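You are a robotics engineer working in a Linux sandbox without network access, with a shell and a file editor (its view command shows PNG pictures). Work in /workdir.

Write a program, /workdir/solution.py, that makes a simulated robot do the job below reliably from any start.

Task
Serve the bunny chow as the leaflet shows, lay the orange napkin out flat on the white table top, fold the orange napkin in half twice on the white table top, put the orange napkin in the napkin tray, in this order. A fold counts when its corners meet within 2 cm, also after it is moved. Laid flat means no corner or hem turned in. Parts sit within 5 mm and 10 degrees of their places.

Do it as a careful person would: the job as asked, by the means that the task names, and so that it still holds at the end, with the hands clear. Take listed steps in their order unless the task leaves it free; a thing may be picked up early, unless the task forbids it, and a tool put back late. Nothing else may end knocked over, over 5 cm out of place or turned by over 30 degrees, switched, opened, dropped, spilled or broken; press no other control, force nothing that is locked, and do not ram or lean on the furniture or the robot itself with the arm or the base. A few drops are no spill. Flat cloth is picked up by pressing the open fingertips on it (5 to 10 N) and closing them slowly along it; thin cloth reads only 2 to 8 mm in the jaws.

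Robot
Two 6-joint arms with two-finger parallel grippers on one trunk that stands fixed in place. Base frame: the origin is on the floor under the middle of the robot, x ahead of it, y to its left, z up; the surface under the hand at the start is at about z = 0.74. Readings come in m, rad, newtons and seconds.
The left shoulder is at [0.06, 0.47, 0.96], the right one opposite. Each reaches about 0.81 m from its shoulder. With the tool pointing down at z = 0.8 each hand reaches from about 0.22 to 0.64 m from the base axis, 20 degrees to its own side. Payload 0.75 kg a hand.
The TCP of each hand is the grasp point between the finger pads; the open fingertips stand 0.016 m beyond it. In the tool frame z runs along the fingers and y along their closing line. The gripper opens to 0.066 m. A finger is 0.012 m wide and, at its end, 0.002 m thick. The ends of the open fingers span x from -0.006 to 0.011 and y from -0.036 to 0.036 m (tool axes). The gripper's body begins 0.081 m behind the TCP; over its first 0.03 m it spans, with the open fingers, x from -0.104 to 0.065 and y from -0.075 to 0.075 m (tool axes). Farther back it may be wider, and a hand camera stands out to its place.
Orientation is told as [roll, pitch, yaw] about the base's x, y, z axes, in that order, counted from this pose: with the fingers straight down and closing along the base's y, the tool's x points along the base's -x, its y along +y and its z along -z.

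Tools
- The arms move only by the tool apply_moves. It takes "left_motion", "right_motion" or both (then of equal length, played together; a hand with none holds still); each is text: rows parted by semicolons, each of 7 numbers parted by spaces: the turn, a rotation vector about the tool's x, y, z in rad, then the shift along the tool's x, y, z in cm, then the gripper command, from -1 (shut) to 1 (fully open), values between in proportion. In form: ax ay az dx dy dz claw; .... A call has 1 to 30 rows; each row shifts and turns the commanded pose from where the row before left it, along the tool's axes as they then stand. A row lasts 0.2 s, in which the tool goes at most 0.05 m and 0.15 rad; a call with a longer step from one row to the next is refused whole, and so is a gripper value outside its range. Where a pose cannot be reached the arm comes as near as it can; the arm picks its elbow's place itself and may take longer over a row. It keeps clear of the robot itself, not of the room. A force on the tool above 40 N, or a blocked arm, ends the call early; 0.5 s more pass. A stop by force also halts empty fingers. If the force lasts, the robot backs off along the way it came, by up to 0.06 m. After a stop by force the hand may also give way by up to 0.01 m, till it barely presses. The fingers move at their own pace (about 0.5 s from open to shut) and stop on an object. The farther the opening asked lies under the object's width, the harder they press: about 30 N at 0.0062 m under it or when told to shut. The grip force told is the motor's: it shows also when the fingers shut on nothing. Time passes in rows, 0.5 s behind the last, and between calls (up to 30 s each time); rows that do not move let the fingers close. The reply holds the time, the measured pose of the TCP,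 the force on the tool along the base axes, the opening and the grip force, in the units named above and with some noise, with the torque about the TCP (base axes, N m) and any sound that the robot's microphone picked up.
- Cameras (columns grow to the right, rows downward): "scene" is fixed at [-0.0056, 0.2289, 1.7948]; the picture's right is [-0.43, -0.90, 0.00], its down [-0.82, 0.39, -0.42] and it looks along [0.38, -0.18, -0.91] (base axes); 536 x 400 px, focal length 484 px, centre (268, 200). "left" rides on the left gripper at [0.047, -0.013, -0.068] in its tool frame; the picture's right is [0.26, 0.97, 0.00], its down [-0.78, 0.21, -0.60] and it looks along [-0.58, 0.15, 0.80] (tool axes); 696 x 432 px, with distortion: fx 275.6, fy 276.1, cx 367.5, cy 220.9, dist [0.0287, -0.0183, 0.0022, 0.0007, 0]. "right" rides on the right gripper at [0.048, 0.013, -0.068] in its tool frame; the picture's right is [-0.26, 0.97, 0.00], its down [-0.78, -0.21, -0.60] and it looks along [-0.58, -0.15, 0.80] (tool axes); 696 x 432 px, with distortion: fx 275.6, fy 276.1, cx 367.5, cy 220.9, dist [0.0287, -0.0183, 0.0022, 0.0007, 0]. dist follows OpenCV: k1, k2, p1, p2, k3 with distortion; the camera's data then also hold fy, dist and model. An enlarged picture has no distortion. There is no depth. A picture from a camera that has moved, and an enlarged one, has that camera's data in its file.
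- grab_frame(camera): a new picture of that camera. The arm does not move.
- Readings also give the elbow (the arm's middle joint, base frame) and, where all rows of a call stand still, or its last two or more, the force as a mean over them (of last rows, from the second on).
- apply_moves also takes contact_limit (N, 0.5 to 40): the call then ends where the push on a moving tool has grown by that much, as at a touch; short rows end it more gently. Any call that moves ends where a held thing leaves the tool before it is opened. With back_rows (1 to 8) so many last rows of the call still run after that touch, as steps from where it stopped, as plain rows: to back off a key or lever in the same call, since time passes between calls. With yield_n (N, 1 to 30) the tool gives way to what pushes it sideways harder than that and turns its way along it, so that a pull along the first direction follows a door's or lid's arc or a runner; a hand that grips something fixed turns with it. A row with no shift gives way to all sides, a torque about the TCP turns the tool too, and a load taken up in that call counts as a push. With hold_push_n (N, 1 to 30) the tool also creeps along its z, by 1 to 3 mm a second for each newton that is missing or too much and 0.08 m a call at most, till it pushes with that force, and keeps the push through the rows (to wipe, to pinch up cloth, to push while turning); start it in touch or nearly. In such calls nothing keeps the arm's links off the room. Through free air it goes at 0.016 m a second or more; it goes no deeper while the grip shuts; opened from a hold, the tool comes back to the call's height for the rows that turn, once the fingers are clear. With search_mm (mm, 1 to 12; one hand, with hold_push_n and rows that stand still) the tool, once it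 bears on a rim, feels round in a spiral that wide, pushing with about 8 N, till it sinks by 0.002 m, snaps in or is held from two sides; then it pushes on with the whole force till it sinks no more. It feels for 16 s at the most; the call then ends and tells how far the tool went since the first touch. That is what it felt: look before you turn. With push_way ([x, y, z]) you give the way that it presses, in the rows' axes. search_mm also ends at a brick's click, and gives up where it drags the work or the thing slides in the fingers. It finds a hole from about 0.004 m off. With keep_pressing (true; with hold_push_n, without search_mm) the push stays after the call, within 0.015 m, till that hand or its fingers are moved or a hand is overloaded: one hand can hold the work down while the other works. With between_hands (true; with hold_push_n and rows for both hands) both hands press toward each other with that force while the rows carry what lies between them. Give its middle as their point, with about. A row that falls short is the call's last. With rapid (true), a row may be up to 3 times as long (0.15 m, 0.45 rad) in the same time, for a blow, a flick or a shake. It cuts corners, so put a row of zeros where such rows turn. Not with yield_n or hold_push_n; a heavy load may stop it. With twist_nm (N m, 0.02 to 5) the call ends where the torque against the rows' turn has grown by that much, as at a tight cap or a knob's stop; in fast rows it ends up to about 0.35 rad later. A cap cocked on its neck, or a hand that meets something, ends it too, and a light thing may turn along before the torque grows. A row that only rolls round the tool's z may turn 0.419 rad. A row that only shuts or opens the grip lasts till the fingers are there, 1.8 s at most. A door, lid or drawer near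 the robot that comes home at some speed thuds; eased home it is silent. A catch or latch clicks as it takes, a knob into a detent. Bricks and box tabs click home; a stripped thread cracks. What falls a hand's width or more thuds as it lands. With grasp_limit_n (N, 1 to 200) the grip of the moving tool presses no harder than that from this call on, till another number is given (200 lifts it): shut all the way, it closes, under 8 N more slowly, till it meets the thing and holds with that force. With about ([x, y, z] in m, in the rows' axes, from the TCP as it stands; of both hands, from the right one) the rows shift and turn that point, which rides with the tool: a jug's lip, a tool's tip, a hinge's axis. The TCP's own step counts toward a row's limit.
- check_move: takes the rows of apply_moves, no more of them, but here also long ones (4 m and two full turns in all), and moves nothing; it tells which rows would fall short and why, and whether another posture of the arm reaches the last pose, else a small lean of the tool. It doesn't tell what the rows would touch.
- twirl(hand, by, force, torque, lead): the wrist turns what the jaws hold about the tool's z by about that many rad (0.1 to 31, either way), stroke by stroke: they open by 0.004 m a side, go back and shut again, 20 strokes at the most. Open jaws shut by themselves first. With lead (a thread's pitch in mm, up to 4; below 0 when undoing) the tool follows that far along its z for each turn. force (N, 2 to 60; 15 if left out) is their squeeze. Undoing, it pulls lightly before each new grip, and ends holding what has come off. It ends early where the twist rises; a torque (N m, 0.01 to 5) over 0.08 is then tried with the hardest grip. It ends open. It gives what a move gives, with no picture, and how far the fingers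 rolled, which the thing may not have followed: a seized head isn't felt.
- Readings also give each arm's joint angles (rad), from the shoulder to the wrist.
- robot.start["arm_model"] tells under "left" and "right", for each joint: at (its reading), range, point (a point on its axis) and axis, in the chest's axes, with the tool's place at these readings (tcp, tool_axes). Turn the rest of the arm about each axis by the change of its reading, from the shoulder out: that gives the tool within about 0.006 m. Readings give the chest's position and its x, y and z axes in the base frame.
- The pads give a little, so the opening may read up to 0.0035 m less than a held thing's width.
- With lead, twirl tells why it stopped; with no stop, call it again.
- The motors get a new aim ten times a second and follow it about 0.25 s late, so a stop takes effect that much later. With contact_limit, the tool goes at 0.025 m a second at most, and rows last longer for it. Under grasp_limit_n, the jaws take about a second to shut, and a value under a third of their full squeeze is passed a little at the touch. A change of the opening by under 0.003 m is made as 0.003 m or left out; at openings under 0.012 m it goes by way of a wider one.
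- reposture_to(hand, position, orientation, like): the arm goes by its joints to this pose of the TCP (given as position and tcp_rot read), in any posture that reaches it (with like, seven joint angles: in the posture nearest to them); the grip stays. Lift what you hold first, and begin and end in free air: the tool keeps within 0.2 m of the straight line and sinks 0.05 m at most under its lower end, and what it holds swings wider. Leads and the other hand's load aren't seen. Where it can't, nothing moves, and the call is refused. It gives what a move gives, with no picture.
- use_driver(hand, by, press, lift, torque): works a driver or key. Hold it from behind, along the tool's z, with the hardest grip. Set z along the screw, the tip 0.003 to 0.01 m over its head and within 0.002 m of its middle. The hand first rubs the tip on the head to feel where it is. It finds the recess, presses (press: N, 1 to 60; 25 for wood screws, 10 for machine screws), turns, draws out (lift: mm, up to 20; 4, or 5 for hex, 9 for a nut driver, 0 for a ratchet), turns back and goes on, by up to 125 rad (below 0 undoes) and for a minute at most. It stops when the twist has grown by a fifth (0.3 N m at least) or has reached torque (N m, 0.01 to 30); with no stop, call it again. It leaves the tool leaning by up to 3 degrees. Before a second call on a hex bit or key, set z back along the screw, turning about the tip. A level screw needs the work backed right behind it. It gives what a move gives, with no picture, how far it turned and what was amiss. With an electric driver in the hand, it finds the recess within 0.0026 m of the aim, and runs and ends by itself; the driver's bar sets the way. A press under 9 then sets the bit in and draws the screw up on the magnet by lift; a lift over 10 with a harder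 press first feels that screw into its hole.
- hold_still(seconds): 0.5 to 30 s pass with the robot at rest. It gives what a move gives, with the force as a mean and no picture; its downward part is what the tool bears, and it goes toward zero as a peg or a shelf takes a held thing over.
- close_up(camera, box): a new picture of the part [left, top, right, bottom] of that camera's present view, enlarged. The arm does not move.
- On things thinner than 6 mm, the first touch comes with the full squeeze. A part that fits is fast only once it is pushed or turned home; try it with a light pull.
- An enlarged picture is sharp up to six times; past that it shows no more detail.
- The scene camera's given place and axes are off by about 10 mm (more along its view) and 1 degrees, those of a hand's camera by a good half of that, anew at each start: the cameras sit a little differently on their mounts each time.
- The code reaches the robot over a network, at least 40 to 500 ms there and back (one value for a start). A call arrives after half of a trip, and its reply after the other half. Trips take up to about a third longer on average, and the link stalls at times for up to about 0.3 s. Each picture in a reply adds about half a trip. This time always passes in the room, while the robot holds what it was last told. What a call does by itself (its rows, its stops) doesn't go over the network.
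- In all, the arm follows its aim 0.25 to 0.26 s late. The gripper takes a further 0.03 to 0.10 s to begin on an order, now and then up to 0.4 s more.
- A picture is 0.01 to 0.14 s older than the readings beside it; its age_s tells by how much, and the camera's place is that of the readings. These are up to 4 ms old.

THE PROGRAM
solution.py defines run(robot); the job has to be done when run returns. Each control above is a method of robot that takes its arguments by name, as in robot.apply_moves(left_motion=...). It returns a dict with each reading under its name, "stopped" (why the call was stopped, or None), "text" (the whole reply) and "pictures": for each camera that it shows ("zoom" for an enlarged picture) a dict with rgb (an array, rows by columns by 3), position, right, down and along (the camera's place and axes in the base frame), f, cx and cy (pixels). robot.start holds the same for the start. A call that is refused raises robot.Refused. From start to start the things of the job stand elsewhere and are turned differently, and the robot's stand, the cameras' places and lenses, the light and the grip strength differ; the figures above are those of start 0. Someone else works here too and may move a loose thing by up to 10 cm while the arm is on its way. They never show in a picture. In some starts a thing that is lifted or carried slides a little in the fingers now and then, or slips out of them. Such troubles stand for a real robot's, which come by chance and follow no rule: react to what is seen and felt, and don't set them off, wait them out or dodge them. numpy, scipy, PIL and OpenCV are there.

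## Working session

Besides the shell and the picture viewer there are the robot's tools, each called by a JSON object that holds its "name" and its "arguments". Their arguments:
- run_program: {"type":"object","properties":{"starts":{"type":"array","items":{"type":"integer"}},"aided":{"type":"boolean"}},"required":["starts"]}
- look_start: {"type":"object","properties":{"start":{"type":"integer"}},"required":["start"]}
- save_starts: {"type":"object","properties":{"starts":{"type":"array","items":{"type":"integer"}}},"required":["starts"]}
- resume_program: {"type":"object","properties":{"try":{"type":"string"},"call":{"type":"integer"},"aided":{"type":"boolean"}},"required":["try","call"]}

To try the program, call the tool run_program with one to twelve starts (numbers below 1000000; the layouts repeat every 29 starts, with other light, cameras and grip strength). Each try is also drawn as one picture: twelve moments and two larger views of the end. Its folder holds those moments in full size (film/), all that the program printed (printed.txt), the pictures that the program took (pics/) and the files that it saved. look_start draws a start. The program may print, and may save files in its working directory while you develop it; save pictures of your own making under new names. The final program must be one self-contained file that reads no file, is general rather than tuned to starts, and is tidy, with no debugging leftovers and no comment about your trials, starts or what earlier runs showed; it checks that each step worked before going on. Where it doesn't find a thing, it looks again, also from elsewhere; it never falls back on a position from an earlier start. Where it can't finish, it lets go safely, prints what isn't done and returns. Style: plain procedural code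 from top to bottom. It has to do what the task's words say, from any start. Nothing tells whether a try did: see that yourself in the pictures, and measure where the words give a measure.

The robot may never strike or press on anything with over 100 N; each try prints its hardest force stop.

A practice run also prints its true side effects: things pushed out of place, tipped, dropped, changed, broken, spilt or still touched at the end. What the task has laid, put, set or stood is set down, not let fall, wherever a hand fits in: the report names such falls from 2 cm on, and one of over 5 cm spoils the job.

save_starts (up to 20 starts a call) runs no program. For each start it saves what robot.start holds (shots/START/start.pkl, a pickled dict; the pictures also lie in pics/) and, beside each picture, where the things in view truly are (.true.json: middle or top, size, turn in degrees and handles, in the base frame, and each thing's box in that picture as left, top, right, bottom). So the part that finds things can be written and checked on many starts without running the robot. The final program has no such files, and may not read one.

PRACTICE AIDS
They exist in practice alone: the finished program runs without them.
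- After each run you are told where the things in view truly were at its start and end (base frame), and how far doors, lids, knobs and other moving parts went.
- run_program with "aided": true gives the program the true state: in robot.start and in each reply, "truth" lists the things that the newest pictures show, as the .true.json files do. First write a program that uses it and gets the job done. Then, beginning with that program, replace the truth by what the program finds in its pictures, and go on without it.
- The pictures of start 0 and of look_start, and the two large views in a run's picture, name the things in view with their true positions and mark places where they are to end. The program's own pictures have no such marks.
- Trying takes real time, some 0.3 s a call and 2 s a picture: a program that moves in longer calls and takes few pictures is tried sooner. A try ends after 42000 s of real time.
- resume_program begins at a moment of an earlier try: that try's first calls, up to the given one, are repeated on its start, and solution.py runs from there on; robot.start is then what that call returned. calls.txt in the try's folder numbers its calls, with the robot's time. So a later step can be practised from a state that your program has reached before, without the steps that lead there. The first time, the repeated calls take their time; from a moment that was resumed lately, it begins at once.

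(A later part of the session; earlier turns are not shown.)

```bash
cd /workdir && cat src/p3_survey.py src/p4_room.py src/p6_board.py
```

```text
# ---------------------------------------------------------------- calibration

FAULT_SPREAD = np.r_[0.02, 0.012, 0.012, 0.05, 0.04, 0.06, 0.008, 0.008, 0.008, [0.012] * 3, [0.01] * 3]
LOOSE = np.array([0.03, 0.03, 0.02, 0.1, 0.1, 0.15])


def finger_edges():
    rows = []
    for sign in (-1, 1):
        end, near, far = (finger_points(OPENING, sign, back) for back in (0.0, 0.03, 0.045))
        for a, b, count in ((near[0], end[0], 14), (end[1], end[2], 7), (end[2], far[2], 14)):
            points = a + np.linspace(0.15, 0.85, count)[:, None] * (b - a)
            rows.append(np.c_[points, np.tile(np.r_[sign * unit(b - a), -4, 0, 0], (count, 1))])
    return np.vstack(rows)


def sighting(view, name, fit, floor):
    """A fit, kept as the shape's pose in the camera's frame with a matrix that weighs errors in it."""
    spread = np.linalg.inv(fit["information"] + np.diag(1 / LOOSE ** 2)) + np.diag(np.square(floor))
    return dict(hand=view["hand"], joints=view["joints"], name=name, weigh=np.linalg.inv(np.linalg.cholesky(spread)),
                origin=view["axes"].T @ (fit["origin"] - view["eye"]), axes=view["axes"].T @ fit["axes"])


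def sight_fingers(hand, views):
    """Find the open fingers, which stay dark in all pictures; they show where the camera truly sits."""
    tone = np.zeros_like(views[0]["tone"])
    tone[..., 0] = np.minimum(np.max([view["tone"][..., 0] for view in views], 0), 0.7)
    view = dict(views[0], tone=tone, eye=ARM[hand]["mount"][0], axes=ARM[hand]["mount"][1])
    edges, shifts = finger_edges(), np.arange(-0.03, 0.0301, 0.002)
    shifts = np.stack(np.meshgrid(shifts, shifts, shifts), -1).reshape(-1, 1, 3)
    pixels = project(view, edges[:, :3] + shifts)
    across = 4 * unit(project(view, edges[:, :3] + 0.001 * edges[:, 3:6] + shifts) - pixels)[..., ::-1] * [-1, 1]
    light = cv2.GaussianBlur(tone[..., 0], (0, 0), 2.5)
    score = (sample(light, pixels + across, 0.3) - sample(light, pixels - across, 0.3)).mean(1)
    fit = fit_shape(view, lambda eye: edges, shifts[score.argmax(), 0], np.eye(3), [0.01] * 3 + [0.012] * 3,
                    free=view["inside"] > 0)
    return [sighting(view, "fingers", fit, [0.0001] * 3 + [0.004, 0.004, 0.002])] if fit["share"] > 0.7 else []


def calibrate(sightings):
    """Find both arms' faults, with the places of the board and the tray, from all sightings.
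    Gives each sighting's remaining error."""
    names = sorted({s["name"] for s in sightings} - {"fingers"})

    def errors(x):
        rows = []
        for s in sightings:
            fault = x[:15] if s["hand"] == "left" else x[15:30]
            if s["name"] == "fingers":
                tool = origin, axes = np.zeros(3), np.eye(3)
            else:
                tool = true_tool(s["hand"], s["joints"], fault)
                origin, axes = lying_at(x[30:].reshape(-1, 3)[names.index(s["name"])])
            eye, camera = camera_at(s["hand"], *tool, fault)
            rows.append(s["weigh"] @ np.r_[axes.T @ (eye + camera @ s["origin"] - origin), spin_of(axes.T @ camera @ s["axes"])])
        return np.array(rows)

    def cost(x):
        rows = errors(x)
        return np.r_[(rows / (1 + (rows ** 2).sum(1, keepdims=True) / 25) ** 0.25).ravel(), x[:30] / np.tile(FAULT_SPREAD, 2)]

    start = np.concatenate([ARM[hand]["fault"] for hand in HANDS] + [PLACE[name] for name in names])
    x = least_squares(cost, start, x_scale=0.01, max_nfev=20, ftol=1e-4).x
    for hand, fault in zip(HANDS, (x[:15], x[15:30])):
        aimed = joints_for(hand, ARM[hand]["goal"])
        ARM[hand]["fault"] = fault
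        tcp, axes = true_tool(hand, aimed, fault)
        ARM[hand]["goal"] = make_pose(hand, tcp + axes @ TIP, axes)
    PLACE.update(zip(names, x[30:].reshape(-1, 3)))
    return length(errors(x))


def sight_things(view):
    """Measure the board and the tray in one picture, near where they are thought to lie."""
    found = []
    for name, period, floor in (("board", np.pi, [0.0003] * 3 + [0.002] * 3), ("tray", np.pi / 2, [0.001] * 3 + [0.006] * 3)):
        if shown(view, outline(name)) > 0.45 and length(view["eye"][:2] - PLACE[name][:2]) < 0.33:
            guess, _ = spot([view], name, PLACE[name][:2] - 0.04, PLACE[name][:2] + 0.04)
            guess[2] = PLACE[name][2] + wrap(guess[2] - PLACE[name][2], period)
            fits = [fit_thing(view, name, *lying_at(place), LOOSE, reaches=(16, 10, 6, 3, 2, 2)) for place in (PLACE[name], guess)]
            fit = max(fits, key=lambda fit: fit["met"])
            if fit["met"] > (110 if name == "board" else 80) and fit["share"] > 0.55:
                found.append(sighting(view, name, fit, floor))
    return found


def aim_camera(hand, target, distance, angles):
    """Poses with these angles that show the target in the free part of the hand's picture."""
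    poses = np.c_[np.zeros((len(angles), 3)), angles]
    axes = attitude(poses)
    offset, mounted = camera_at(hand, np.zeros(3), np.eye(3), ARM[hand]["fault"])
    ray = mounted @ unit(np.array([0.0, -0.42, 1.0]))
    poses[:, :3] = target - axes @ (offset + distance * ray - TIP)
    return poses


def calibration_poses(hand, name, count):
    """Poses as unlike each other as may be, all of which show this thing."""
    target = at_height(PLACE[name], TABLE)
    angles = np.stack(np.meshgrid([-0.35, 0, 0.35], np.arange(-0.7, 0.6, 0.2),
                                  bearing(hand, target) + np.arange(-1.8, 1.9, 0.45)), -1).reshape(-1, 3)
    poses = np.vstack([aim_camera(hand, target, distance, angles) for distance in (0.26, 0.33)])
    poses = poses[reachable(hand, poses) & (poses[:, 2] > 0.9) & (poses[:, 0] > 0.22) & (poses[:, 0] < 0.44)]
    joints = joints_for(hand, poses) * [2, 2, 2, 1, 1, 0.6]
    chosen = [int(np.abs(poses[:, 3:5]).sum(1).argmin())] if len(poses) else []
    while 0 < len(chosen) < min(count, len(poses)):
        chosen.append(int(length(joints[:, None] - joints[chosen]).min(1).argmax()))
    return list(poses[chosen][np.argsort(poses[chosen, 5])])


def overview_poses(hand, shift):
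    side = SIDE[hand]
    return [np.array([x, side * y + shift, z, 0.0, pitch, -0.26 * side])
            for x, y, z, pitch in ((0.28, 0.3, 1.06, 0.15), (0.39, 0.22, 1.06, 0.05), (0.46, 0.32, 1.06, -0.15))]


def overview(hands, shift):
    """Pictures of the whole table from high up."""
    views = []
    for step in range(3):
        glide({hand: overview_poses(hand, shift * SIDE[hand])[step] for hand in hands}, opening=OPENING)
        views += [look(hand) for hand in hands]
    return views


def find_board_and_tray(views):
    """Find both roughly, and which way round the board lies."""
    for name in ("board", "tray"):
        PLACE[name], score = spot(views, name, (0.15, -0.7), (0.65, 0.8))
        if score < 0.25:
            return False
    PLACE["board"] = max((PLACE["board"] + [0, 0, half] for half in (0, np.pi)), key=lambda place: sum(
        fit_thing(view, "board", *lying_at(place), LOOSE, reaches=(10, 6, 3, 2))["met"] for view in views))
    return True


def survey(shift):
    """Look over the table and calibrate both arms on the fingers, the board and the tray.
    Gives the pictures taken, or none if they do not agree."""
    views = overview(HANDS, shift)
    for hand in HANDS:
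        ARM[hand]["white"] = np.median([view["white"] for view in views if view["hand"] == hand], 0)
    sightings = [s for hand in HANDS for s in sight_fingers(hand, [view for view in views if view["hand"] == hand])]
    if sightings:
        calibrate(sightings)
    if not find_board_and_tray([place_view(view) for view in views]):
        return []
    sightings += [s for view in views for s in sight_things(view)]
    for plan in ({"right": ("board", 6), "left": ("tray", 4)}, {"left": ("board", 4)}):
        if sightings:
            calibrate(sightings)
        poses = {hand: calibration_poses(hand, *plan[hand]) if hand in plan else [rest_pose(hand)] for hand in HANDS}
        for step in range(max(len(p) for p in poses.values())):
            glide({hand: poses[hand][step] for hand in HANDS if step < len(poses[hand])})
            for hand in plan:
                if step < len(poses[hand]):
                    views.append(look(hand))
                    sightings += sight_things(views[-1])
    sound = [s for s, error in zip(sightings, calibrate(sightings)) if error < 9] if sightings else []
    if len(sound) < 0.7 * len(sightings) or any(sum(s["hand"] == hand for s in sound) < 5 for hand in HANDS):
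        return []
    calibrate(sound)
    return [place_view(view) for view in views]


# ---------------------------------------------------------------- keeping clear

# The hand's body as boxes of (x from, x to, half y, back from, back to), counted from the fingertips.
HAND_BOXES = ((-0.04, 0.028, 0.078, 0.088, 0.122), (0.028, 0.062, 0.024, 0.085, 0.11),
              (-0.12, -0.04, 0.027, 0.11, 0.155), (-0.043, 0.025, 0.04, 0.13, 0.21))
DECK_FRONT, DECK_TOP = 0.165, 0.89


def hand_points(opening):
    """Points on the hand's surface in the tool's axes, the fingers' ends left out."""
    points = [(x, sign * (opening / 2 + y), -back) for back in (0.008, 0.018, 0.03, 0.045, 0.06, 0.075)
              for x in (-0.005 - 0.4 * back, 0.0, 0.005 + 0.26 * back)
              for y in (0.09 * back, 0.002 + min(0.42 * back, 0.028)) for sign in (-1, 1)]
    for low, high, half, *backs in HAND_BOXES:
        points += [(x, y, -back) for x in np.linspace(low, high, 3) for y in np.linspace(-half, half, 2 + int(half / 0.015))
                   for back in backs]
    return np.array(points)


def clearance(poses, points, skip=()):
    """For each pose, how near these points of the hand come to anything."""
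    points = poses[..., None, :3] + points @ np.swapaxes(attitude(poses), -1, -2)
    gaps = [points[..., 2] - TABLE + 0.012, np.maximum(points[..., 0] - DECK_FRONT + 0.01, points[..., 2] - DECK_TOP)]
    gaps += [np.maximum(*distance_to(name, points)) for name in PLACE if name in SIZE and name not in skip]
    if "leaflet" in PLACE:
        aside = np.abs(own_frame(PLACE["leaflet"], points)[..., 1]) - LEAFLET_HALF
        gaps.append(np.max([0.9 * before_leaflet(points), aside, points[..., 2] - TABLE - LEAFLET_HEIGHT], 0) - 0.004)
    return np.min(gaps, 0).min(-1)


def unwound(hand, poses):
    """These poses, with each yaw on the turn that the wrist can take."""
    poses, outward = np.array(poses, float), bearing(hand, poses)
    poses[..., 5] = outward + wrap(poses[..., 5] - outward)
    return poses


def strain(hand, poses):
    """0 where the arm is at ease, rising to 1 near its limits and to 100 beyond them."""
    q = joints_for(hand, poses)
    room = np.minimum(q - JOINT_LOW, JOINT_HIGH - q).min(-1)
    return np.where(reachable(hand, poses), np.maximum(np.clip(1 - room / 0.2, 0, 1), np.clip(2 - q[..., 2] / 0.4, 0, 1)), 100.0)


def backed(poses, by):
    """These poses, drawn back along the fingers."""
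    poses = np.array(poses, float)
    poses[..., :3] -= by * attitude(poses)[..., 2]
    return poses


def combinations(*choices):
    return np.stack(np.meshgrid(*choices, indexing="ij"), -1).reshape(-1, len(choices))


def travel(hand, goal, opening=None, load=None, skip=(), pace=0.03):
    """Go to a pose over whatever lies between; load holds points of what the hand carries."""
    start = ARM[hand]["goal"]
    points = np.vstack([hand_points(OPENING if load is None else gap(hand)), [[0, 0, 0]] if load is None else load])
    best = (-1.0, None)
    for height, pull in combinations(max(start[2], goal[2]) + np.arange(0, 0.15, 0.015), [0.0, 0.1]):
        first, last = np.r_[start[:2], height, start[3:]], np.r_[goal[:2], height, goal[3:]]
        middle = (first + last) / 2
        middle[0] = max(middle[0] - pull, min(middle[0], 0.32))
        room = clearance(np.vstack([np.linspace(first, middle, 12)[1:], np.linspace(middle, last, 12)[:-1]]), points, skip).min()
        if room > best[0] + 0.003:
            best = (room, [first, middle, last, goal] if pull else [first, last, goal])
        if room > 0.028:
            break
    return glide({hand: best[1]}, pace, opening)


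def park(hand):
    if length(ARM[hand]["goal"] - rest_pose(hand)) > 0.01:
        travel(hand, rest_pose(hand))


def view_pose(hand, target, distance, yaw=None):
    """A clear pose from which the hand's camera looks down on this point as steeply as it can."""
    target = at_height(target, TABLE)
    yaw = bearing(hand, target) / 2 if yaw is None else yaw
    angles = combinations([-0.3, 0.0, 0.3], np.arange(-0.7, 0.55, 0.1), yaw + np.arange(-1.2, 1.3, 0.3))
    poses = unwound(hand, aim_camera(hand, target, distance, angles))
    eyes, _ = camera_at(hand, poses[:, :3], attitude(poses), ARM[hand]["fault"])
    cost = (length(unit(eyes - target)[:, :2]) * 3 + np.abs(angles[:, 0]) + np.abs(angles[:, 2] - yaw) * 0.4 + strain(hand, poses)
            + 50 * (clearance(poses, hand_points(OPENING)) < 0.035) + 50 * (poses[:, 2] < TABLE + 0.09))
    return poses[cost.argmin()]


def nearer_hand(point):
    return "left" if point[1] > 0.05 else "right"


def look_at(hand, target, distance, **carrying):
    park(other(hand))
    travel(hand, view_pose(hand, target, distance), **(carrying or {"opening": OPENING}))
    return look(hand)


# ---------------------------------------------------------------- touching down

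def push_felt(hand):
    return JOB["reply"][hand + "_wrist_force"][2] - ARM[hand]["idle"]


def lower(poses, heights):
    """Come down to these poses through these heights, noting at the first what force is felt in free air."""
    for step, height in enumerate(heights):
        creep({hand: raised(pose, height) for hand, pose in poses.items()}, pace=0.012)
        if not step:
            for hand in poses:
                ARM[hand]["idle"] = JOB["reply"][hand + "_wrist_force"][2]


def press(hands, force, deepest=0.004):
    """Lean the shoulders on until the hands push down with this force, or have sunk that far below their goals."""
    for _ in range(8):
        weak = [hand for hand in hands if push_felt(hand) < force - 1 and where(hand)[2] > ARM[hand]["goal"][2] - deepest]
        if not weak:
            return
        for hand in weak:
            ARM[hand]["lead"][1] += np.clip((force - push_felt(hand)) / 700, 0.002, 0.012)
        play({hand: [np.r_[ARM[hand]["goal"], ARM[hand]["opening"]]] * 2 for hand in weak})


# ---------------------------------------------------------------- making room for the napkin

NAPKIN = 0.298


def napkin_spot():
    """The middle of the place where the napkin is to be spread: before the leaflet, beside the tray."""
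    x = JOB["edge"] + 0.195
    if "leaflet" in PLACE:
        x = min(x, PLACE["leaflet"][0] - 0.18)
    return np.array([max(x, 0.37), min(0.03, outline("tray")[:, 1].min() - 0.19)])


def see_board():
    """Measure the board, looking farther around where it has been moved."""
    hand = nearer_hand(PLACE["board"])
    for distance, reach in ((0.3, 0.04), (0.36, 0.14)):
        view = look_at(hand, PLACE["board"], distance)
        if measure(view, "board", 0.0) or measure(view, "board", reach):
            return True
    return False


def push_poses(hand, sign):
    """Leaning poses with both fingertips at the side of the board from which it is pushed to the left (1) or right (-1)."""
    yaw = PLACE["board"][2]
    push = sign * np.pi / 2 + wrap(yaw - sign * np.pi / 2, np.pi / 2)
    touch = PLACE["board"][:2] - SIZE["board"][int(abs(np.cos(push - yaw)) < 0.7)] * way(push)
    return unwound(hand, [[*touch, TABLE + 0.007, 0.0, -lean * np.cos(flip), push + flip]
                          for lean in np.arange(0.2, 1.05, 0.1) for flip in (0.0, np.pi)])


def slide_board(y):
    """Push the board, with what is on it, sideways to this y.  True once it is seen there."""
    for _ in range(6):
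        if not see_board():
            return False
        stroke = np.clip(y - PLACE["board"][1], -0.06, 0.06)
        print('   slide', PLACE['board'], y)
        if abs(stroke) < 0.012:
            return True
        sign, plans = np.sign(stroke), []
        before, after = np.array([0, -0.014 * sign, 0, 0, 0, 0]), np.array([0, stroke, 0, 0, 0, 0])
        for hand in HANDS:
            poses = push_poses(hand, sign)
            cost = (awkwardness(hand, poses, np.full(len(poses), OPENING), ["board", "heap"]) + np.abs(poses[:, 4])
                    + strain(hand, poses + before) + strain(hand, poses + after))
            plans.append((cost.min(), hand, cost.argmin()))
        cost, hand, choice = min(plans)
        if cost > 100:
            return False
        planned = push_poses(hand, sign)[choice]
        print('   push', hand, planned, cost)
        park(other(hand))
        travel(hand, raised(planned + before, 0.06), OPENING)
        measure(look(hand), "board", 0.14)
        pose = push_poses(hand, sign)[choice]
        if length(pose[:2] - planned[:2]) < 0.015:
            lower({hand: pose + before}, [0.03, 0.012, 0.0])
            creep({hand: pose + after}, pace=0.005)
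            glide({hand: [pose + after + before, raised(pose + after + before, 0.07)]}, pace=0.012)
            renew_aim(hand)
            settle("board", PLACE["board"] + after[:3])
    return False


def make_room():
    """Push the board to the right until the napkin has room beside it."""
    excess = outline("board")[:, 1].max() - (JOB["spot"][1] - 0.195)
    return excess < 0.012 or slide_board(PLACE["board"][1] - excess)
```

```bash
cd /workdir && cat src/p5_serve.py
```

```text
# ---------------------------------------------------------------- finding things

def find_cloth(views, low, high, step=0.003):
    """The outline of the largest piece of orange cloth in this area."""
    points = at_height(grid(low, high, step), TABLE + 0.002)
    mask = np.nan_to_num(from_above(views, [likeness(view, "cloth") for view in views], points)) > 0.5
    for name in PLACE:
        if name in PATCH:
            mask &= distance_to(name, points)[0] > 0
    mask = cv2.morphologyEx(mask.astype(np.uint8), cv2.MORPH_OPEN, np.ones((3, 3), np.uint8))
    loops = cv2.findContours(mask, cv2.RETR_EXTERNAL, cv2.CHAIN_APPROX_NONE)[0]
    loop = max(loops, key=cv2.contourArea, default=None)
    if loop is None or cv2.contourArea(loop) * step ** 2 < 0.007:
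        return None
    return points[loop[:, 0, 1], loop[:, 0, 0], :2]


def find_table_edge(views):
    """Where the table top begins, on the robot's side."""
    points = at_height(grid((0.1, -0.4), (0.45, 0.4), 0.003), TABLE)
    share = np.nan_to_num(from_above(views, [likeness(view, "table") for view in views], points)).mean(1)
    return points[np.argmax(share > 0.6 * share.max()), 0, 0]


def find_things(views):
    """Find the leaflet, the table's edge, the loose parts and the napkin in pictures of the whole table."""
    if "leaflet" not in PLACE:
        place, score = find_leaflet(views)
        if score > 0.25:
            PLACE["leaflet"] = place
    JOB["edge"] = find_table_edge(views)
    loose = [name for name in SEATS if name not in JOB["done"]]
    for name in loose:
        PLACE.pop(name, None)
        LEVEL.pop(name, None)
    for name in loose:
        place, score = spot(views, name, (0.15, -0.75), (0.75, 0.4), avoid=[thing for thing in PLACE if thing in PATCH])
        if score > 0.35:
            PLACE[name] = place
    JOB["cloth"] = find_cloth(views, (0.15, -0.4), (0.8, 0.7))
    if JOB["cloth"] is not None:
        PLACE["heap"] = np.r_[JOB["cloth"].mean(0), 0.0]


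def look_for(name):
    """Search for a part that is not where it was: first around there, then all over the table."""
    if name in PLACE:
        view = look_at(nearer_hand(PLACE[name]), PLACE[name], 0.3)
        measure(view, "board", 0.0)
        for level in (0.0, BOARD_TOP):
            LEVEL[name] = level
            if measure(view, name, 0.14, tilt=0.1) and (distance_to("board", at_height(PLACE[name], 0.0))[0] < 0) == (level > 0):
                return True
    for shift in (0.03, -0.04):
        for hand in HANDS:
            travel(hand, overview_poses(hand, shift * SIDE[hand])[0])
        find_things(overview(HANDS, shift))
        if name in PLACE and measure(look_at(nearer_hand(PLACE[name]), PLACE[name], 0.22), name, 0.04):
            return True
    return False


# ---------------------------------------------------------------- planning the grasps

GRIP = {"loaf": 9, "plug": 6, "chutney": 20, "carrot": 20, "raita": 20, "spoon": 20}
BREAD = ("loaf", "plug")
HOVER = 0.05


def seat_of(name):
    """Where a part belongs, as [x, y, yaw]; the plug goes by the loaf that it closes."""
    if name == "plug":
        return PLACE["loaf"]
    return np.r_[laid(SEATS[name][:2], PLACE["board"]), PLACE["board"][2]]


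def grasps_of(name):
    """Ways to hold a part, as rows of the hand's pose in the part's frame and the width held."""
    pitches, across = np.arange(-0.8, 0.81, 0.1), [-np.pi / 2, np.pi / 2]
    if name == "loaf":
        return combinations([0], [0], [0.04], [-0.07, 0, 0.07], pitches, across, [0.058])
    if name == "plug":
        return np.vstack([combinations([0], [0], [0.0155], [-0.12, 0, 0.12], pitches, yaws, [width])
                          for yaws, width in ((across, 0.04), ([0, np.pi], 0.056))])
    if name == "spoon":
        return np.vstack([combinations([-0.04, -0.028, -0.015, 0.0], [0], [0.0028 + 0.01 * roll ** 2], [roll], pitches, [0, np.pi], [0.011])
                          for roll in (-0.4, -0.3, -0.15, 0, 0.15, 0.3, 0.4)])
    return combinations([0], [0], [0.017], [0], pitches, np.arange(24) * np.pi / 12, [0.0415])


def wide_enough(width):
    return np.minimum(OPENING, width + np.where(width < 0.02, 0.013, 0.02))


def holding_poses(hand, grasps, places, level):
    xy = places[..., :2] + grasps[..., :1] * way(places[..., 2])
    angles = grasps[..., 3:6] + places[..., 2:] * [0, 0, 1]
    return unwound(hand, np.concatenate([at_height(xy, TABLE + level + grasps[..., 2]), angles], -1))


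def awkwardness(hand, poses, openings, skip):
    """The cost of working at these poses: 100 or more where they are out of reach or touch something."""
    cost = np.maximum(strain(hand, poses), strain(hand, backed(poses, HOVER)) / 2) + strain(hand, raised(poses, HOVER)) // 100 * 2
    cost[cost >= 50] = 200.0
    for opening in np.unique(openings):
        these = (cost < 50) & (openings == opening)
        room = np.minimum(*(clearance(p[these], hand_points(opening), skip) for p in (poses, backed(poses, 0.025))))
        cost[these] += np.clip(1 - room / 0.014, 0, 9) ** 2 * 6 + 100 * (room < 0)
    return cost


def seat_choices(name):
    """Rows of the turns about the vertical, and about the spoon's handle, that a part may have over its seat."""
    turns = np.arange(0, 2 * np.pi, PERIOD.get(name, np.pi / 12))
    return combinations(turns, np.arange(-0.4, 0.41, 0.1) if name == "spoon" else [0.0])


def seat_costs(hand, name, grasps):
    """For each of these grasps and each seat choice, the cost of putting the part in its seat."""
    costs = []
    for yaw, roll in seat_choices(name):
        poses = holding_poses(hand, grasps, seat_of(name) + [0, 0, yaw], SEATS[name][2] + 0.004 * (name == "spoon"))
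        poses[:, 3] += roll * np.cos(grasps[:, 5])
        costs.append(awkwardness(hand, poses, grasps[:, 6] + 0.007, (name, "board") + ("loaf",) * (name == "plug")) + 5 * abs(roll))
    return np.array(costs).T


def lean_costs(hand, grasps):
    return 6 * np.abs(grasps[:, 3]) + 2 * np.abs(grasps[:, 4]) + (hand == "left") + (grasps[:, 6] == 0.056)


def pick_choices(hand, name):
    """The best grasps for a part where it lies, and their costs."""
    grasps, level = grasps_of(name), LEVEL.get(name, 0.0)
    under = ["board"] * (level > 0) + ["loaf"] * (level > 0.03)
    poses = holding_poses(hand, grasps, PLACE[name], level)
    cost = awkwardness(hand, poses, wide_enough(grasps[:, 6]), [name] + under) + lean_costs(hand, grasps)
    best = np.argsort(cost)[:60]
    return grasps[best], cost[best]


def plan_part(name):
    """The cost, hand and grasp of the best way to take a part straight to its seat."""
    plans = []
    for hand in HANDS:
        grasps, cost = pick_choices(hand, name)
        cost = cost + seat_costs(hand, name, grasps).min(1)
        plans.append((cost.min(), hand, grasps[cost.argmin()], None))
    return min(plans, key=lambda plan: plan[0])


def plan_relay(name):
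    """The cost, hand, grasp and free place for a part that must be put down and taken anew on its way."""
    steps = np.arange(-0.175, 0.18, 0.025)
    places = PLACE[name] + combinations(steps, steps, np.arange(12) * np.pi / 6)
    points = at_height(places[:, None, :2] + np.linspace(-1, 1, 3)[:, None] * SIZE[name][0] * way(places[:, None, 2]), TABLE)
    room = [distance_to(thing, points)[0] for thing in PLACE if thing in SIZE and thing != name] + [points[..., 0] - JOB["edge"]]
    if JOB["cloth"] is not None:
        room.append(length(points[..., None, :2] - JOB["cloth"][::4]).min(-1))
    room = np.min(room, axis=(0, 2)) - SIZE[name][1]
    places, onward = places[room > 0.015], []
    for hand in HANDS:
        grasps = grasps_of(name)[grasps_of(name)[:, 5] < np.pi + 0.1]
        cost = seat_costs(hand, name, grasps).min(1) + lean_costs(hand, grasps)
        onward += [cost[i] + 2 * strain(hand, holding_poses(hand, grasps[i], places, 0.0)) for i in np.argsort(cost)[:40]]
    onward = np.min(onward, 0) + 60 * np.maximum(0.05 - room[room > 0.015], 0)
    plans = [(200.0, None, None, None)]
    for hand in HANDS:
        for grasp, cost in list(zip(*pick_choices(hand, name)))[:8]:
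            few = np.argsort(onward + strain(hand, holding_poses(hand, grasp, places, 0.0)))[:30]
            poses = holding_poses(hand, grasp, places[few], 0.0)
            cost = cost + onward[few] + awkwardness(hand, poses, np.full(len(few), grasp[6] + 0.01), [name])
            plans.append((cost.min(), hand, grasp, places[few[cost.argmin()]]))
    return min(plans, key=lambda plan: plan[0])


# ---------------------------------------------------------------- serving

def draw_out_board():
    """If a seat lies too near the robot's deck, grip the board between two hollows and draw it out a little."""
    start = PLACE["board"]
    for pull in (0.0, 0.015, 0.03, 0.042):
        PLACE["board"] = start + [pull, 0, 0]
        upright = {name: grasps_of(name)[np.abs(grasps_of(name)[:, 3:5]).sum(1) < 0.01] for name in ("loaf", "chutney", "spoon")}
        if all(min(seat_costs(hand, name, grasps[:12]).min() for hand in HANDS) < 1.2 for name, grasps in upright.items()):
            break
    PLACE["board"] = start
    if not pull:
        return
    hand = "right"
    measure(look_at(hand, start, 0.3), "board", 0.14)
    pairs = np.array([(seat_of(a)[:2], seat_of(b)[:2]) for a in DISHES for b in DISHES if a != b])
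    poses = unwound(hand, np.c_[at_height(pairs.mean(1), TABLE + 0.0105), np.zeros((6, 2)), heading(pairs[:, 0] - pairs[:, 1]) + np.pi / 2])
    pose = poses[(awkwardness(hand, poses, np.full(6, 0.056), ["board"]) - poses[:, 0]).argmin()]
    travel(hand, raised(pose, 0.04), 0.056)
    lower({hand: pose}, [0.02, 0.008, 0.0])
    set_opening([hand], 0.0, grasp_limit_n=25)
    set_opening([hand], 0.0)
    print('   board grip', gap(hand), pull)
    creep({hand: pose + [pull, 0, 0, 0, 0, 0]}, pace=0.005)
    let_go(hand, 0.04)
    measure(look_at(hand, start + [pull, 0, 0], 0.3), "board", 0.06)
    print('   board', PLACE['board'] - start)


def let_go(hand, width):
    """Open the fingers and draw back; where they catch in a hollow, ease them out of it first."""
    opening, start = min(OPENING, width + 0.008), where(hand)
    for rise in (0.005, 0.01, 0.015):
        set_opening([hand], opening, 2)
        if gap(hand) < opening - 0.003:
            set_opening([hand], opening, 2)
        if gap(hand) > opening - 0.003:
            break
        print('   CAUGHT', gap(hand))
        set_opening([hand], 0.0)
        creep({hand: raised(start, rise)})
    else:
        set_opening([hand], opening, 2)
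    glide({hand: backed(ARM[hand]["goal"], HOVER + 0.02)}, pace=0.012)
    renew_aim(hand)


def pick_up(name, hand, grasp):
    """Take a part with this grasp.  Gives its origin and axes in the tool's frame, or None."""
    level, above = LEVEL.get(name, 0.0), SIZE[name][3] - grasp[2]
    planned = holding_poses(hand, grasp, PLACE[name], level)
    park(other(hand))
    travel(hand, backed(planned, HOVER + above), OPENING)
    fit = measure(look(hand), name, 0.03, tilt=0.1 if level and name != "plug" else 0.008)
    if not fit:
        look_for(name)
        return None
    pose = holding_poses(hand, grasp, PLACE[name], level)
    if length(pose[:2] - planned[:2]) > 0.015 or abs(pose[5] - planned[5]) > 0.25:
        return None
    if level:
        pose[:2] += fit["axes"][:2, 2] * (grasp[2] + above / 2)
        pose[2] = max(pose[2], TABLE + BOARD_TOP + 0.001)
    glide({hand: backed(pose, above + 0.024)}, pace=0.012, opening=wide_enough(grasp[6]))
    for back in (above + 0.012, above / 4 + 0.003, 0.0):
        creep({hand: backed(pose, back)})
    trim([hand], 0.002, 2)
    set_opening([hand], 0.0, grasp_limit_n=GRIP[name])
    set_opening([hand], 0.0)
    print('   grip', name, hand, grasp.round(2), gap(hand), JOB['reply'][hand + '_grasp_force'], ((where(hand) - pose) * 1e3).round(1)[:3])
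    if not grasp[6] * (0.7 if name in BREAD else 1.0) - 0.004 < gap(hand) < grasp[6] + 0.005:
        let_go(hand, grasp[6])
        return None
    now = where(hand)
    origin, axes = attitude(now).T @ (body_of(name)[1] - now[:3]), attitude(now).T @ fit["axes"]
    origin[1] = -grasp[2] * axes[1, 2]
    LEVEL.pop(name, None)
    glide({hand: raised(pose, 0.035)}, pace=0.012)
    return None if has_lost(hand, name, grasp) else (origin, axes)


def pose_for(hand, hold, place, level, roll=0.0):
    """The hand's pose at which what it holds is at this place."""
    axes, pivot = turn(2, place[2]) @ turn(0, roll), np.array([0, 0, 0.006])
    tool = axes @ hold[1].T
    return make_pose(hand, at_height(place, TABLE + level) + pivot - axes @ pivot - tool @ hold[0], tool)


def see_held(view, name, hold, width):
    """Fit the part between the fingers, which squash the bread.  Gives its origin and axes in the tool's frame."""
    tip, tool = view["tool"]
    closing = np.abs(hold[1][1])
    squash = 1 - closing ** 2 * (1 - view["gap"] / width) * (name in BREAD)
    fits = [fit_shape(view, lambda eye: edges_of(name, eye / squash) * np.r_[squash, squash, 1, 1, 1],
                      tip + tool @ (hold[0] + shift), tool @ hold[1], np.r_[0.004 - 0.003 * closing, 0.015 + 0.05 * closing],
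                      reaches=(16, 10, 6, 4, 3))
            for shift in ([0, 0, 0], [0, 0, 0.007], [0.005, 0, 0], [-0.005, 0, 0])]
    fit = max(fits, key=lambda fit: fit["met"] * (1.15 if fit is fits[0] else 1))
    print('   held', name, fit['met'], round(fit['share'], 2), ((tool.T @ (fit["origin"] - tip) - hold[0]) * 1e3).round(1), np.degrees(spin_of(tool.T @ fit['axes'] @ hold[1].T)).round(1))
    return (tool.T @ (fit["origin"] - tip), tool.T @ fit["axes"]) if fit["share"] > 0.45 and fit["met"] > 20 else hold


def held_body(view, name, hold):
    tip, tool = view["tool"]
    return [(name, tip + tool @ hold[0], tool @ hold[1])]


def load_of(name, hold):
    """What travel() has to know of a held part."""
    points = np.vstack([at_height(loop[::4], z) for rings in BODIES[name] for loop, z in rings])
    return dict(load=hold[0] + points @ hold[1].T, skip=[name], pace=0.025)


def has_lost(hand, name, grasp):
    """True if the part has left the fingers; it is then thought to lie under them."""
    if gap(hand) > grasp[6] / 2:
        return False
    print('   LOST', name, where(hand))
    PLACE[name] = np.r_[where(hand)[:2], PLACE[name][2]]
    glide({hand: raised(where(hand), 0.03)})
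    renew_aim(hand)
    look_for(name)
    return True


def wiggle(hand):
    """Circle the fingertips from the wrist, so that a part that rests on the rim of its seat slips in."""
    pose, steps = ARM[hand]["goal"], np.arange(1, 19)
    arm = attitude(pose)[:, 2] * (WRIST + TIP[2])
    swings = [spin(at_height(size * way(angle), 0.0)) for size, angle in zip(np.interp(steps, [0, 9, 16, 18], [0.012, 0.028, 0.028, 0]), steps * 0.85)]
    play({hand: [np.r_[make_pose(hand, pose[:3] + swing @ arm - arm, swing @ attitude(pose)), 0.0] for swing in swings]})


def see_board_past(hand, name, hold):
    """Measure the board, looking past the part in the hand."""
    for aside in (0.12, -0.12, 0.0):
        view = look_at(hand, PLACE["board"][:2] + [0, aside], 0.28, **load_of(name, hold))
        held = held_body(view, name, hold)
        fit = measure(view, "board", 0.0, held) or measure(view, "board", 0.14, held)
        if fit:
            return fit
    return None


def aim_at_seat(name, hand, grasp, hold):
    """Carry the held part over its seat and aim it by sight.  Gives the pose in which it
    will sit, its turn there and how it lies in the hand, or None if it is lost on the way."""
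    seen = None
    for _ in range(3):
        yaw, roll = seat_choices(name)[seat_costs(hand, name, grasp[None])[0].argmin()]
        planned = pose_for(hand, hold, seat_of(name) + [0, 0, yaw], SEATS[name][2], roll)
        travel(hand, raised(planned, 0.035 if name == "plug" else 0.05), **load_of(name, hold))
        if has_lost(hand, name, grasp):
            return None
        view = look(hand)
        hold = see_held(view, name, hold, grasp[6])
        seen = measure(view, "board", 0.0, held_body(view, name, hold)) or seen
        if name == "plug":
            seen = measure(view, "loaf", 0.0, held_body(view, name, hold)) or seen
        pose = pose_for(hand, hold, seat_of(name) + [0, 0, yaw], SEATS[name][2], roll)
        print('   aim', ((pose - planned) * 1e3).round(1), seen and (seen['met'], round(float(seen['share']), 2))); aim_truth(view, name, hold)
        if not seen:
            seen = see_board_past(hand, name, hold)
        elif length(pose[:2] - planned[:2]) < 0.015:
            break
    # The fingertips stay above the rim of the seat.
    pose[2] = max(pose[2], TABLE + (SEATS["loaf"][2] + SIZE["loaf"][3] + 0.005 if name == "plug" else BOARD_TOP))
    return pose, yaw, hold


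def went_in(name, hand, grasp, hold, pose):
    """Ease the held part into its seat.  False if it is felt or seen to catch on the rim."""
    for height in (0.006, 0.0015):
        creep({hand: raised(pose, height)})
    if name != "plug":
        press([hand], 3.0, 0.007)
        print('   pressed', ((where(hand) - pose) * 1e3).round(1)[:3], round(push_felt(hand), 1), end='')
        wiggle(hand)
    print('   end', ((where(hand) - pose) * 1e3).round(1)[:3], round(push_felt(hand), 1))
    high = where(hand)[2] - pose[2]
    if name == "spoon":
        return creep({hand: raised(where(hand), 0.002)})
    if name in DISHES:
        return high < 0.0035
    origin, axes = see_held(look(hand), name, hold, grasp[6]); seat_truth(name)
    return high < 0.006 and length(spin_of(axes @ hold[1].T)[:2]) < 0.07


def put_in_seat(name, hand, grasp, hold):
    """Set the held part down in its seat, aiming anew where it catches.  False if it is lost on the way."""
    for tries_left in (2, 1, 0):
        aim = aim_at_seat(name, hand, grasp, hold)
        if aim is None:
            return False
        pose, yaw, hold = aim
        lower({hand: pose}, [0.028, 0.02, 0.012])
        trim([hand], 0.0007)
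        if has_lost(hand, name, grasp):
            return False
        if went_in(name, hand, grasp, hold, pose) or not tries_left:
            break
        glide({hand: raised(pose, 0.03)}, pace=0.012)
    LEVEL[name], PLACE[name] = SEATS[name][2], seat_of(name) + [0, 0, yaw]
    let_go(hand, grasp[6])
    return True


def put_aside(name, hand, grasp, hold, place):
    pose = pose_for(hand, hold, place, 0.0)
    travel(hand, raised(pose, 0.03), **load_of(name, hold))
    if not has_lost(hand, name, grasp):
        lower({hand: pose}, [0.012, 0.002])
        press([hand], 2.0, 0.01)
        PLACE[name] = place
        let_go(hand, grasp[6])


def misfit(hand, name):
    """Look at a part on the board.  Under 1 if it sits well in its seat."""
    set_opening([hand], OPENING)
    for distance in (0.0, 0.2, 0.27):
        view = look_at(hand, seat_of(name), distance) if distance else look(hand)
        base = measure(view, "board", distance / 5)
        if name == "plug":
            base = measure(view, "loaf", 0.0)
            PLACE[name][:2] = PLACE["loaf"][:2]
        fit = measure(view, name, 0.0, tilt=0.008 if name == "plug" else 0.15)
        if base and fit:
            turned = wrap(PLACE[name][2] - seat_of(name)[2], PERIOD.get(name, 1e-9))
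            high = (fit["origin"][2] - base["origin"][2] - SEATS[name][2]) * (name != "plug")
            print('   seen', (own_frame(seat_of(name), PLACE[name]) * 1e3).round(1), 'yaw %.1f high %.1f tilt %.1f share %.2f' % (np.degrees(turned), high * 1e3, np.degrees(np.arccos(fit['axes'][2, 2])), fit['share']), distance)
            aside, lean = length(PLACE[name][:2] - seat_of(name)[:2]), length(fit["axes"][:2, 2])
            if name == "spoon":
                return max(aside / 0.0046, abs(turned) / 0.12, high / 0.006, lean / 0.13)
            return max(aside / 0.0035, abs(turned) / 0.1, high / 0.0028, lean / 0.055)
    look_for(name)
    return 9.0


def serve(name):
    """Bring one part to its seat.  True once it is seen to sit there."""
    puts = 0
    for _ in range(12):
        if name not in PLACE and not look_for(name):
            return False
        part, (cost, hand, grasp, place) = name, plan_part(name)
        if cost > 12:
            cost, hand, grasp, place = min(plan_relay(name), (cost + 2, hand, grasp, place), key=lambda plan: plan[0])
        neighbours = [thing for thing in SEATS if thing in PLACE and thing != name and thing not in JOB["done"]]
        if cost > 100 and neighbours:
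            part = min(neighbours, key=lambda thing: length(PLACE[thing][:2] - PLACE[name][:2]))
            cost, hand, grasp, place = plan_relay(part)
        if cost > 100:
            return False
        hold = pick_up(part, hand, grasp)
        if hold and place is not None:
            put_aside(part, hand, grasp, hold, place)
        elif hold and put_in_seat(name, hand, grasp, hold):
            puts += 1
            r = misfit(hand, name); seat_truth(name)
            if r < (1.0 if puts < 3 else 1.8):
                return True
    return False
```

```bash
cd /workdir && cat ex_cloth.py; echo -----; cat e3.py; echo -----; cat m.sh; ls runs | tail -20; cat runs/054_start8/dev.txt; cat runs/055_start8/dev.txt; ls runs/054_start8 runs/053_start8
```

```text
def tilted(hand, point, yaw, lean):
    out = bearing(hand, point)
    axes = spin(np.r_[way(out - np.pi / 2), 0] * lean) @ turn(2, yaw) @ DOWN
    return make_pose(hand, point, axes)
def least_lean(hand, point, yaw):
    for lean in np.arange(0,1.6,.05):
        if reachable(hand, tilted(hand, point, yaw, lean)): return tilted(hand, point, yaw, lean+.08 if lean else 0)
    print('UNREACHABLE',hand,point)
def lifting(hand): return JOB['reply'][hand + '_wrist_force'][2]
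def take_lag(hand): ARM[hand]['lead'] = inverse(hand, *ARM[hand]['aim']) - read_joints(hand)
def descend(poses, **o):
    glide({h: raised(p, .02) for h, p in poses.items()}, pace=.012, **o)
    for h in poses: ARM[h]['idle'] = lifting(h)
    for z in (.007, 0):
        for h in poses: take_lag(h)
        glide({h: raised(p, z) for h, p in poses.items()}, pace=.01, fine=True)
def press(hands, force):
    for _ in range(8):
        weak = [h for h in hands if lifting(h) - ARM[h]['idle'] < force - 1]
        if not weak: return
        for h in weak: ARM[h]['lead'][1] += np.clip((force - lifting(h) + ARM[h]['idle']) / 700, .002, .012)
        play({h: [np.r_[ARM[h]['goal'], ARM[h]['opening']]] * 2 for h in weak})
def pinch(poses, opening, force=7, rows=8):
    glide({h: raised(p, .06) for h, p in poses.items()}, opening=opening)
    descend(poses); press(poses, force)
    for h in poses: print('   touch', h, ((where(h) - poses[h]) * 1e3).round(1), 'F', round(lifting(h) - ARM[h]['idle'], 1), end=' ')
    set_opening(poses, 0, rows); shut(poses)
    print('gap', [gap(h) for h in poses], 'F', [round(lifting(h) - ARM[h]['idle'], 1) for h in poses])
def lay_go(poses, opening=.05, force=4):
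    descend(poses); press(poses, force); set_opening(poses, opening, 6)
    glide({h: raised(p, .06) for h, p in poses.items()}, pace=.015)
def wedge_corners(views, low, high, step=.0015):
    points = grid(np.asarray(low) - .045, np.asarray(high) + .045, step)
    like = np.nan_to_num(from_above(views, [likeness(v, 'cloth') for v in views], at_height(points, TABLE + .001)), nan=.5)
    k = grid((-30 * step,) * 2, (30.5 * step,) * 2, step)
    angles = np.arange(0, 2 * np.pi, np.radians(4)); S = []
    for a in angles:
        u, v = k @ way(a - np.pi / 4), k @ way(a + np.pi / 4); near, far = np.minimum(u, v), np.maximum(u, v)
        s = 1
        for im, m in ((like, (near > 0) & (near < .006) & (far < .04)), (like, (near > 0) & (far < .012)), (1 - like, (near < 0) & (near > -.006) & (far < .04))):
            s = s * cv2.matchTemplate(im, (m / m.sum()).astype(np.float32), cv2.TM_CCORR)
        S.append(s)
    S = np.array(S); best = S.max(0); pk = (best == ndimage.maximum_filter(best, 13)) & (best > .5)
    return sorted([(float(best[i, j]), points[i + 30, j + 30], angles[S[:, i, j].argmax()]) for i, j in zip(*np.nonzero(pk))], key=lambda c: -c[0])
def peek(hand, target, yaw=None, dist=.22):
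    b = bearing(hand, target)
    for pitch in np.arange(.3, -.9, -.1):
        p = aim_camera(hand, at_height(target, TABLE), dist, np.array([[0, pitch, b if yaw is None else yaw]]))[0]
        if reachable(hand, p) and p[2] > .83: break
    glide({hand: p}, opening=OPENING); return look(hand)
def see_corner(hand, hint, r=.025):
    v = peek(hand, hint); c = wedge_corners([v], hint[:2] - r, hint[:2] + r)
    print('  corner', hand, [(round(s, 2), p.round(4), round(a, 2)) for s, p, a in c[:2]], 'hint', hint)
    return c[0][1], c[0][2]
def yaw_near(hand, point, yaw, want):
    return make_pose(hand, at_height(point, TABLE), turn(2, want + wrap(yaw - want, np.pi)) @ DOWN)
def pitched(hand, xy, yaw, z=TABLE):
    for lean in np.arange(0, 1.2, .05):
        for s in (1, -1):
            p = make_pose(hand, at_height(xy, z), turn(2, yaw) @ turn(1, s * lean) @ DOWN)
            q = joints_for(hand, p)
            if reachable(hand, p) and q[1] < 1.1: return p
    print('NO PITCH', hand, xy, yaw)
def shut(hands):
    for _ in range(4):
        if all(JOB['reply'][h + '_grasp_force'] > 15 for h in hands): return
        set_opening(hands, 0)
def pinch_point(c, a, yaw, opening, margin=.005):
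    hems = way(a + np.array([-1, 1]) * np.pi / 4); d = way(yaw + np.pi / 2); e = way(yaw)
    return c + (margin + np.abs(hems @ d) * opening / 2 + np.abs(hems @ e) * .003) @ hems
def over(c, name='top', hand='left', rad=.22):
    glide({other(hand): rest_pose(other(hand))})
    v = peek(hand, np.asarray(c), dist=.4); topmap(name, [v], c, rad); return v
def slide(hand, p, shift, force=4, opening=.02):
    glide({hand: raised(p, .06)}, opening=opening); descend({hand: p}); press([hand], force)
    q = p.copy(); q[:2] += shift
    glide({hand: q}, pace=.006, fine=True); print('   slid', ((where(hand) - q) * 1e3).round(1), round(lifting(hand) - ARM[hand]['idle'], 1))
    glide({hand: raised(q, .06)}, pace=.015)
def over(c, name='top', hand='left', rad=.22):
    glide({other(hand): rest_pose(other(hand))})
    c = np.asarray(c)[:2]; vs = []
    for d in (-.07, .07):
        p = aim_camera(hand, at_height(c + [d, 0], TABLE), .36, np.array([[0, .25, -.26]]))[0]
        if not reachable(hand, p): p = aim_camera(hand, at_height(c + [d, 0], TABLE), .36, np.array([[0, 0, -.26]]))[0]
        glide({hand: p}, opening=OPENING); vs.append(look(hand))
    topmap(name, vs, c, rad); return vs
def pinch(poses, opening, force=6):
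    glide({h: raised(p, .06) for h, p in poses.items()}, opening=opening)
    descend(poses); press(poses, force)
    for h in poses: print('   touch', h, ((where(h) - poses[h]) * 1e3).round(1), 'F', round(lifting(h) - ARM[h]['idle'], 1), end=' ')
    play({h: [np.r_[ARM[h]['goal'], o] for o in (*np.linspace(opening, .014, 5)[1:], 0, 0)] for h in poses}); shut(poses)
    print('gap', [gap(h) for h in poses], 'F', [round(lifting(h) - ARM[h]['idle'], 1) for h in poses])
def quad(views, c, rad=.25, step=.0015, z=.002):
    pts = grid(np.asarray(c[:2]) - rad, np.asarray(c[:2]) + rad, step)
    like = np.nan_to_num(from_above(views, [likeness(v, 'cloth') for v in views], at_height(pts, TABLE + z)), nan=0)
    loop = max(cv2.findContours((like > .5).astype(np.uint8), cv2.RETR_EXTERNAL, cv2.CHAIN_APPROX_NONE)[0], key=cv2.contourArea)[:, 0]
    loop = pts[loop[:, 1], loop[:, 0]]
    box = cv2.boxPoints(cv2.minAreaRect((loop * 1000).astype(np.float32))) / 1000
    mid = box.mean(0); Q = np.array([loop[(loop @ (unit(b - box[i - 1]) + unit(b - box[(i + 1) % 4]))).argmax()] for i, b in enumerate(box)])
    Q = Q[np.argsort((heading(Q - mid) + 0) % (2 * np.pi))]
    print('quad', Q.round(4).tolist(), length(Q - np.roll(Q, -1, 0)).round(3), 'area', round(cv2.contourArea((loop * 1000).astype(np.float32)) / 298 ** 2, 3)); return Q
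def pinch(poses, opening, force=6, rows=4):
    glide({h: raised(p, .06) for h, p in poses.items()}, opening=opening)
    descend(poses); press(poses, force)
    for h in poses: print('   touch', h, ((where(h) - poses[h]) * 1e3).round(1), 'F', round(lifting(h) - ARM[h]['idle'], 1), end=' ')
    play({h: [np.r_[ARM[h]['goal'], o] for o in (*np.linspace(opening, .014, rows + 1)[1:], 0, 0)] for h in poses}); shut(poses)
    print('gap', [gap(h) for h in poses], 'F', [round(lifting(h) - ARM[h]['idle'], 1) for h in poses], [((where(h) - poses[h]) * 1e3).round(1) for h in poses])
def corners(): return np.array(truth('orange napkin')['own_corners'])
def zoom(h,name='z',box=(270,40,490,205)):
    p=JOB['robot'].close_up(camera=h,box=list(box))['pictures']['zoom'];_DEV['n']+=1;cv2.imwrite('x%02d_%s.png'%(_DEV['n'],name),p['rgb'][...,::-1])
def edge(h,P,o=.044,F=8):
    glide({h:[raised(P,.1),raised(P,.06)]},opening=o);descend({h:P});press([h],F)
    set_opening([h],.013,8);set_opening([h],0,2);shut([h]);print('edge',gap(h),((where(h)-P)*1e3).round(1))
_play=play
def squeeze(hands,o,rows=8):
    keep={h:(ARM[h]['goal'].copy(),ARM[h]['lead'].copy()) for h in hands}
    set_opening(hands,.013,rows);set_opening(hands,0,2);shut(hands)
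def nap(tag=''):
    n = truth('orange napkin'); C = np.array(n['own_corners'])
    print(tag, (C*1000).round().astype(int).tolist(), 'open', n['lies_open'], 'top', n['top_z'], 'd01,12,23,30,02,13', [int(round(1000*np.linalg.norm(C[a] - C[b]))) for a,b in ((0,1),(1,2),(2,3),(3,0),(0,2),(1,3))]); return C
def go(h,x,y,z,yaw=0,pace=.015,**o):
    p=make_pose(h,[x,y,TABLE+z],turn(2,yaw)@DOWN)
    while not (reachable(h,p) and joints_for(h,p)[2]>.42): p=make_pose(h,p[:3],spin(np.r_[way(bearing(h,p) - np.pi / 2), 0] * .03)@attitude(p))
    return p
-----
def run(robot):
    restore(robot,'031_start22','f1')
    try:
        m=np.array([.383,.02,.75]);h='right'
        glide({'left':rest_pose('left')})
        c=np.array([.378,-.026])
        P=pitched(h,c,0);print(P)
        edge(h,P,o=.064,F=13);snap('p',h);nap()
        for z in(.06,.17):
            glide({h:go(h,*c,z)},pace=.015);snap('s',at=m,rad=.2);nap()
        snap('p',h)
        glide({h:go(h,c[0],c[1]+.05,.16)},pace=.015)
        glide({h:[go(h,c[0],c[1]+.05-.14*np.sin(f),.01+.12*np.cos(f)) for f in np.linspace(0,np.pi/2,6)]},pace=.015);nap();snap('s',at=m,rad=.2)
        set_opening([h],.024,2);glide({h:go(h,c[0],c[1]-.105,.012)});glide({h:go(h,c[0],c[1]-.105,.1)});nap()
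        quad(over(m),m)
    finally: dump()
-----
#!/bin/bash
# m.sh cols height [glob]: montage of the snaps of the newest run
cd /workdir; r=$(ls -d runs/* | tail -1); rm -f v/a.png; python3 - "$1" "$2" $r/${3:-x*}.png <<'P'
import sys,cv2,numpy as np
fs=sys.argv[3:];n=int(sys.argv[1]);H=int(sys.argv[2]);ims=[]
for f in fs:
    i=cv2.imread(f);i=cv2.resize(i,(int(H*i.shape[1]/i.shape[0]),H),interpolation=cv2.INTER_AREA);cv2.putText(i,f.split('/')[-1][1:-4],(2,14),0,.5,(0,200,0),2);ims.append(i)
rows=[np.hstack(ims[k:k+n]) for k in range(0,len(ims),n)];W=max(r.shape[1] for r in rows)
cv2.imwrite('v/a.png',np.vstack([np.pad(r,((0,0),(0,W-r.shape[1]),(0,0))) for r in rows]))
P
050_start6
050_start7
051_start0
051_start14
051_start15
051_start2
051_start3
051_start4
051_start5
051_start6
052_start13
052_start16
052_start17
052_start24
052_start28
052_start8
052_start9
053_start8
054_start8
055_start8
0.23150534912002407
 nap [[0.255, 0.165, 0.814], [0.242, -0.089, 0.801], [0.246, -0.086, 1.079], [0.25, 0.156, 1.031]] 0.12 1.079 [0.255 0.278 0.247 0.217] {}
 nap [[0.212, 0.18, 0.799], [0.198, -0.085, 0.779], [0.215, -0.083, 1.056], [0.213, 0.154, 1.014]] 0.12 1.056 [0.266 0.278 0.241 0.217] {}
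checkpoint hang call 331 time 520.8
 nap [[0.28, 0.154, 0.741], [0.249, -0.089, 0.742], [0.295, -0.082, 0.965], [0.296, 0.154, 0.92]] 0.2 0.965 [0.245 0.228 0.24  0.18 ] {}
 nap [[0.284, 0.152, 0.741], [0.25, -0.09, 0.741], [0.379, -0.082, 0.879], [0.377, 0.155, 0.834]] 0.41 0.879 [0.244 0.189 0.241 0.132] {}
 nap [[0.289, 0.148, 0.741], [0.247, -0.093, 0.741], [0.489, -0.083, 0.768], [0.49, 0.163, 0.741]] 0.73 0.772 [0.245 0.244 0.247 0.202] {}
top nap [[0.293, 0.146, 0.741], [0.253, -0.1, 0.741], [0.512, -0.111, 0.762], [0.516, 0.161, 0.744]] 0.81 0.768 [0.249 0.26  0.273 0.224] {}
checkpoint laid call 355 time 560.8
top 293,146,1 253,-100,1 512,-111,22 516,161,4 open 0.81 top 28 d01,12,23,30,02,13 [249, 260, 273, 224, 338, 371]
   Q [0.8  0.   0.99 0.7 ] [284. 252. 263. 271.] area 0.797
4.9007983736855354e-30 left [ 0.2927  0.1353  0.74   -0.     -0.     -0.8259] [ 0.2874  0.1261  0.74   -0.     -0.     -0.8259] [0.2874 0.1261]
   touch [(array([ 2.3, -1.1,  2. ]), 7.1)] gap [0.0034]
 265,170,80 225,-48,1 500,-99,20 495,176,4 open 0.75 top 105 d01,12,23,30,02,13 [235, 280, 276, 242, 362, 351]
 323,116,14 227,-37,1 500,-98,20 494,176,4 open 0.66 top 39 d01,12,23,30,02,13 [181, 280, 275, 181, 278, 342]
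 269,166,9 182,3,1 453,-51,20 443,220,4 open 0.65 top 35 d01,12,23,30,02,13 [185, 277, 272, 182, 285, 339]
top 263,169,1 180,4,1 452,-52,20 449,221,3 open 0.68 top 30 d01,12,23,30,02,13 [185, 278, 274, 193, 291, 346]
   Q [0.67 0.   0.78 0.53] [284. 215. 175. 281.] area 0.665
checkpoint a call 394 time 617.2
runs/053_start8:
calls.txt
ck_held.pkl
dev.txt
film
film.png
log.pkl
pics
printed.txt
solution.py
x01_heap.png
x02_hang.png

runs/054_start8:
calls.txt
ck_hang.pkl
ck_laid.pkl
dev.txt
film
film.png
log.pkl
pics
printed.txt
solution.py
x01_hang.png
x02_lay.png
x03_lay.png
x04_lay.png
x05_top.png
```

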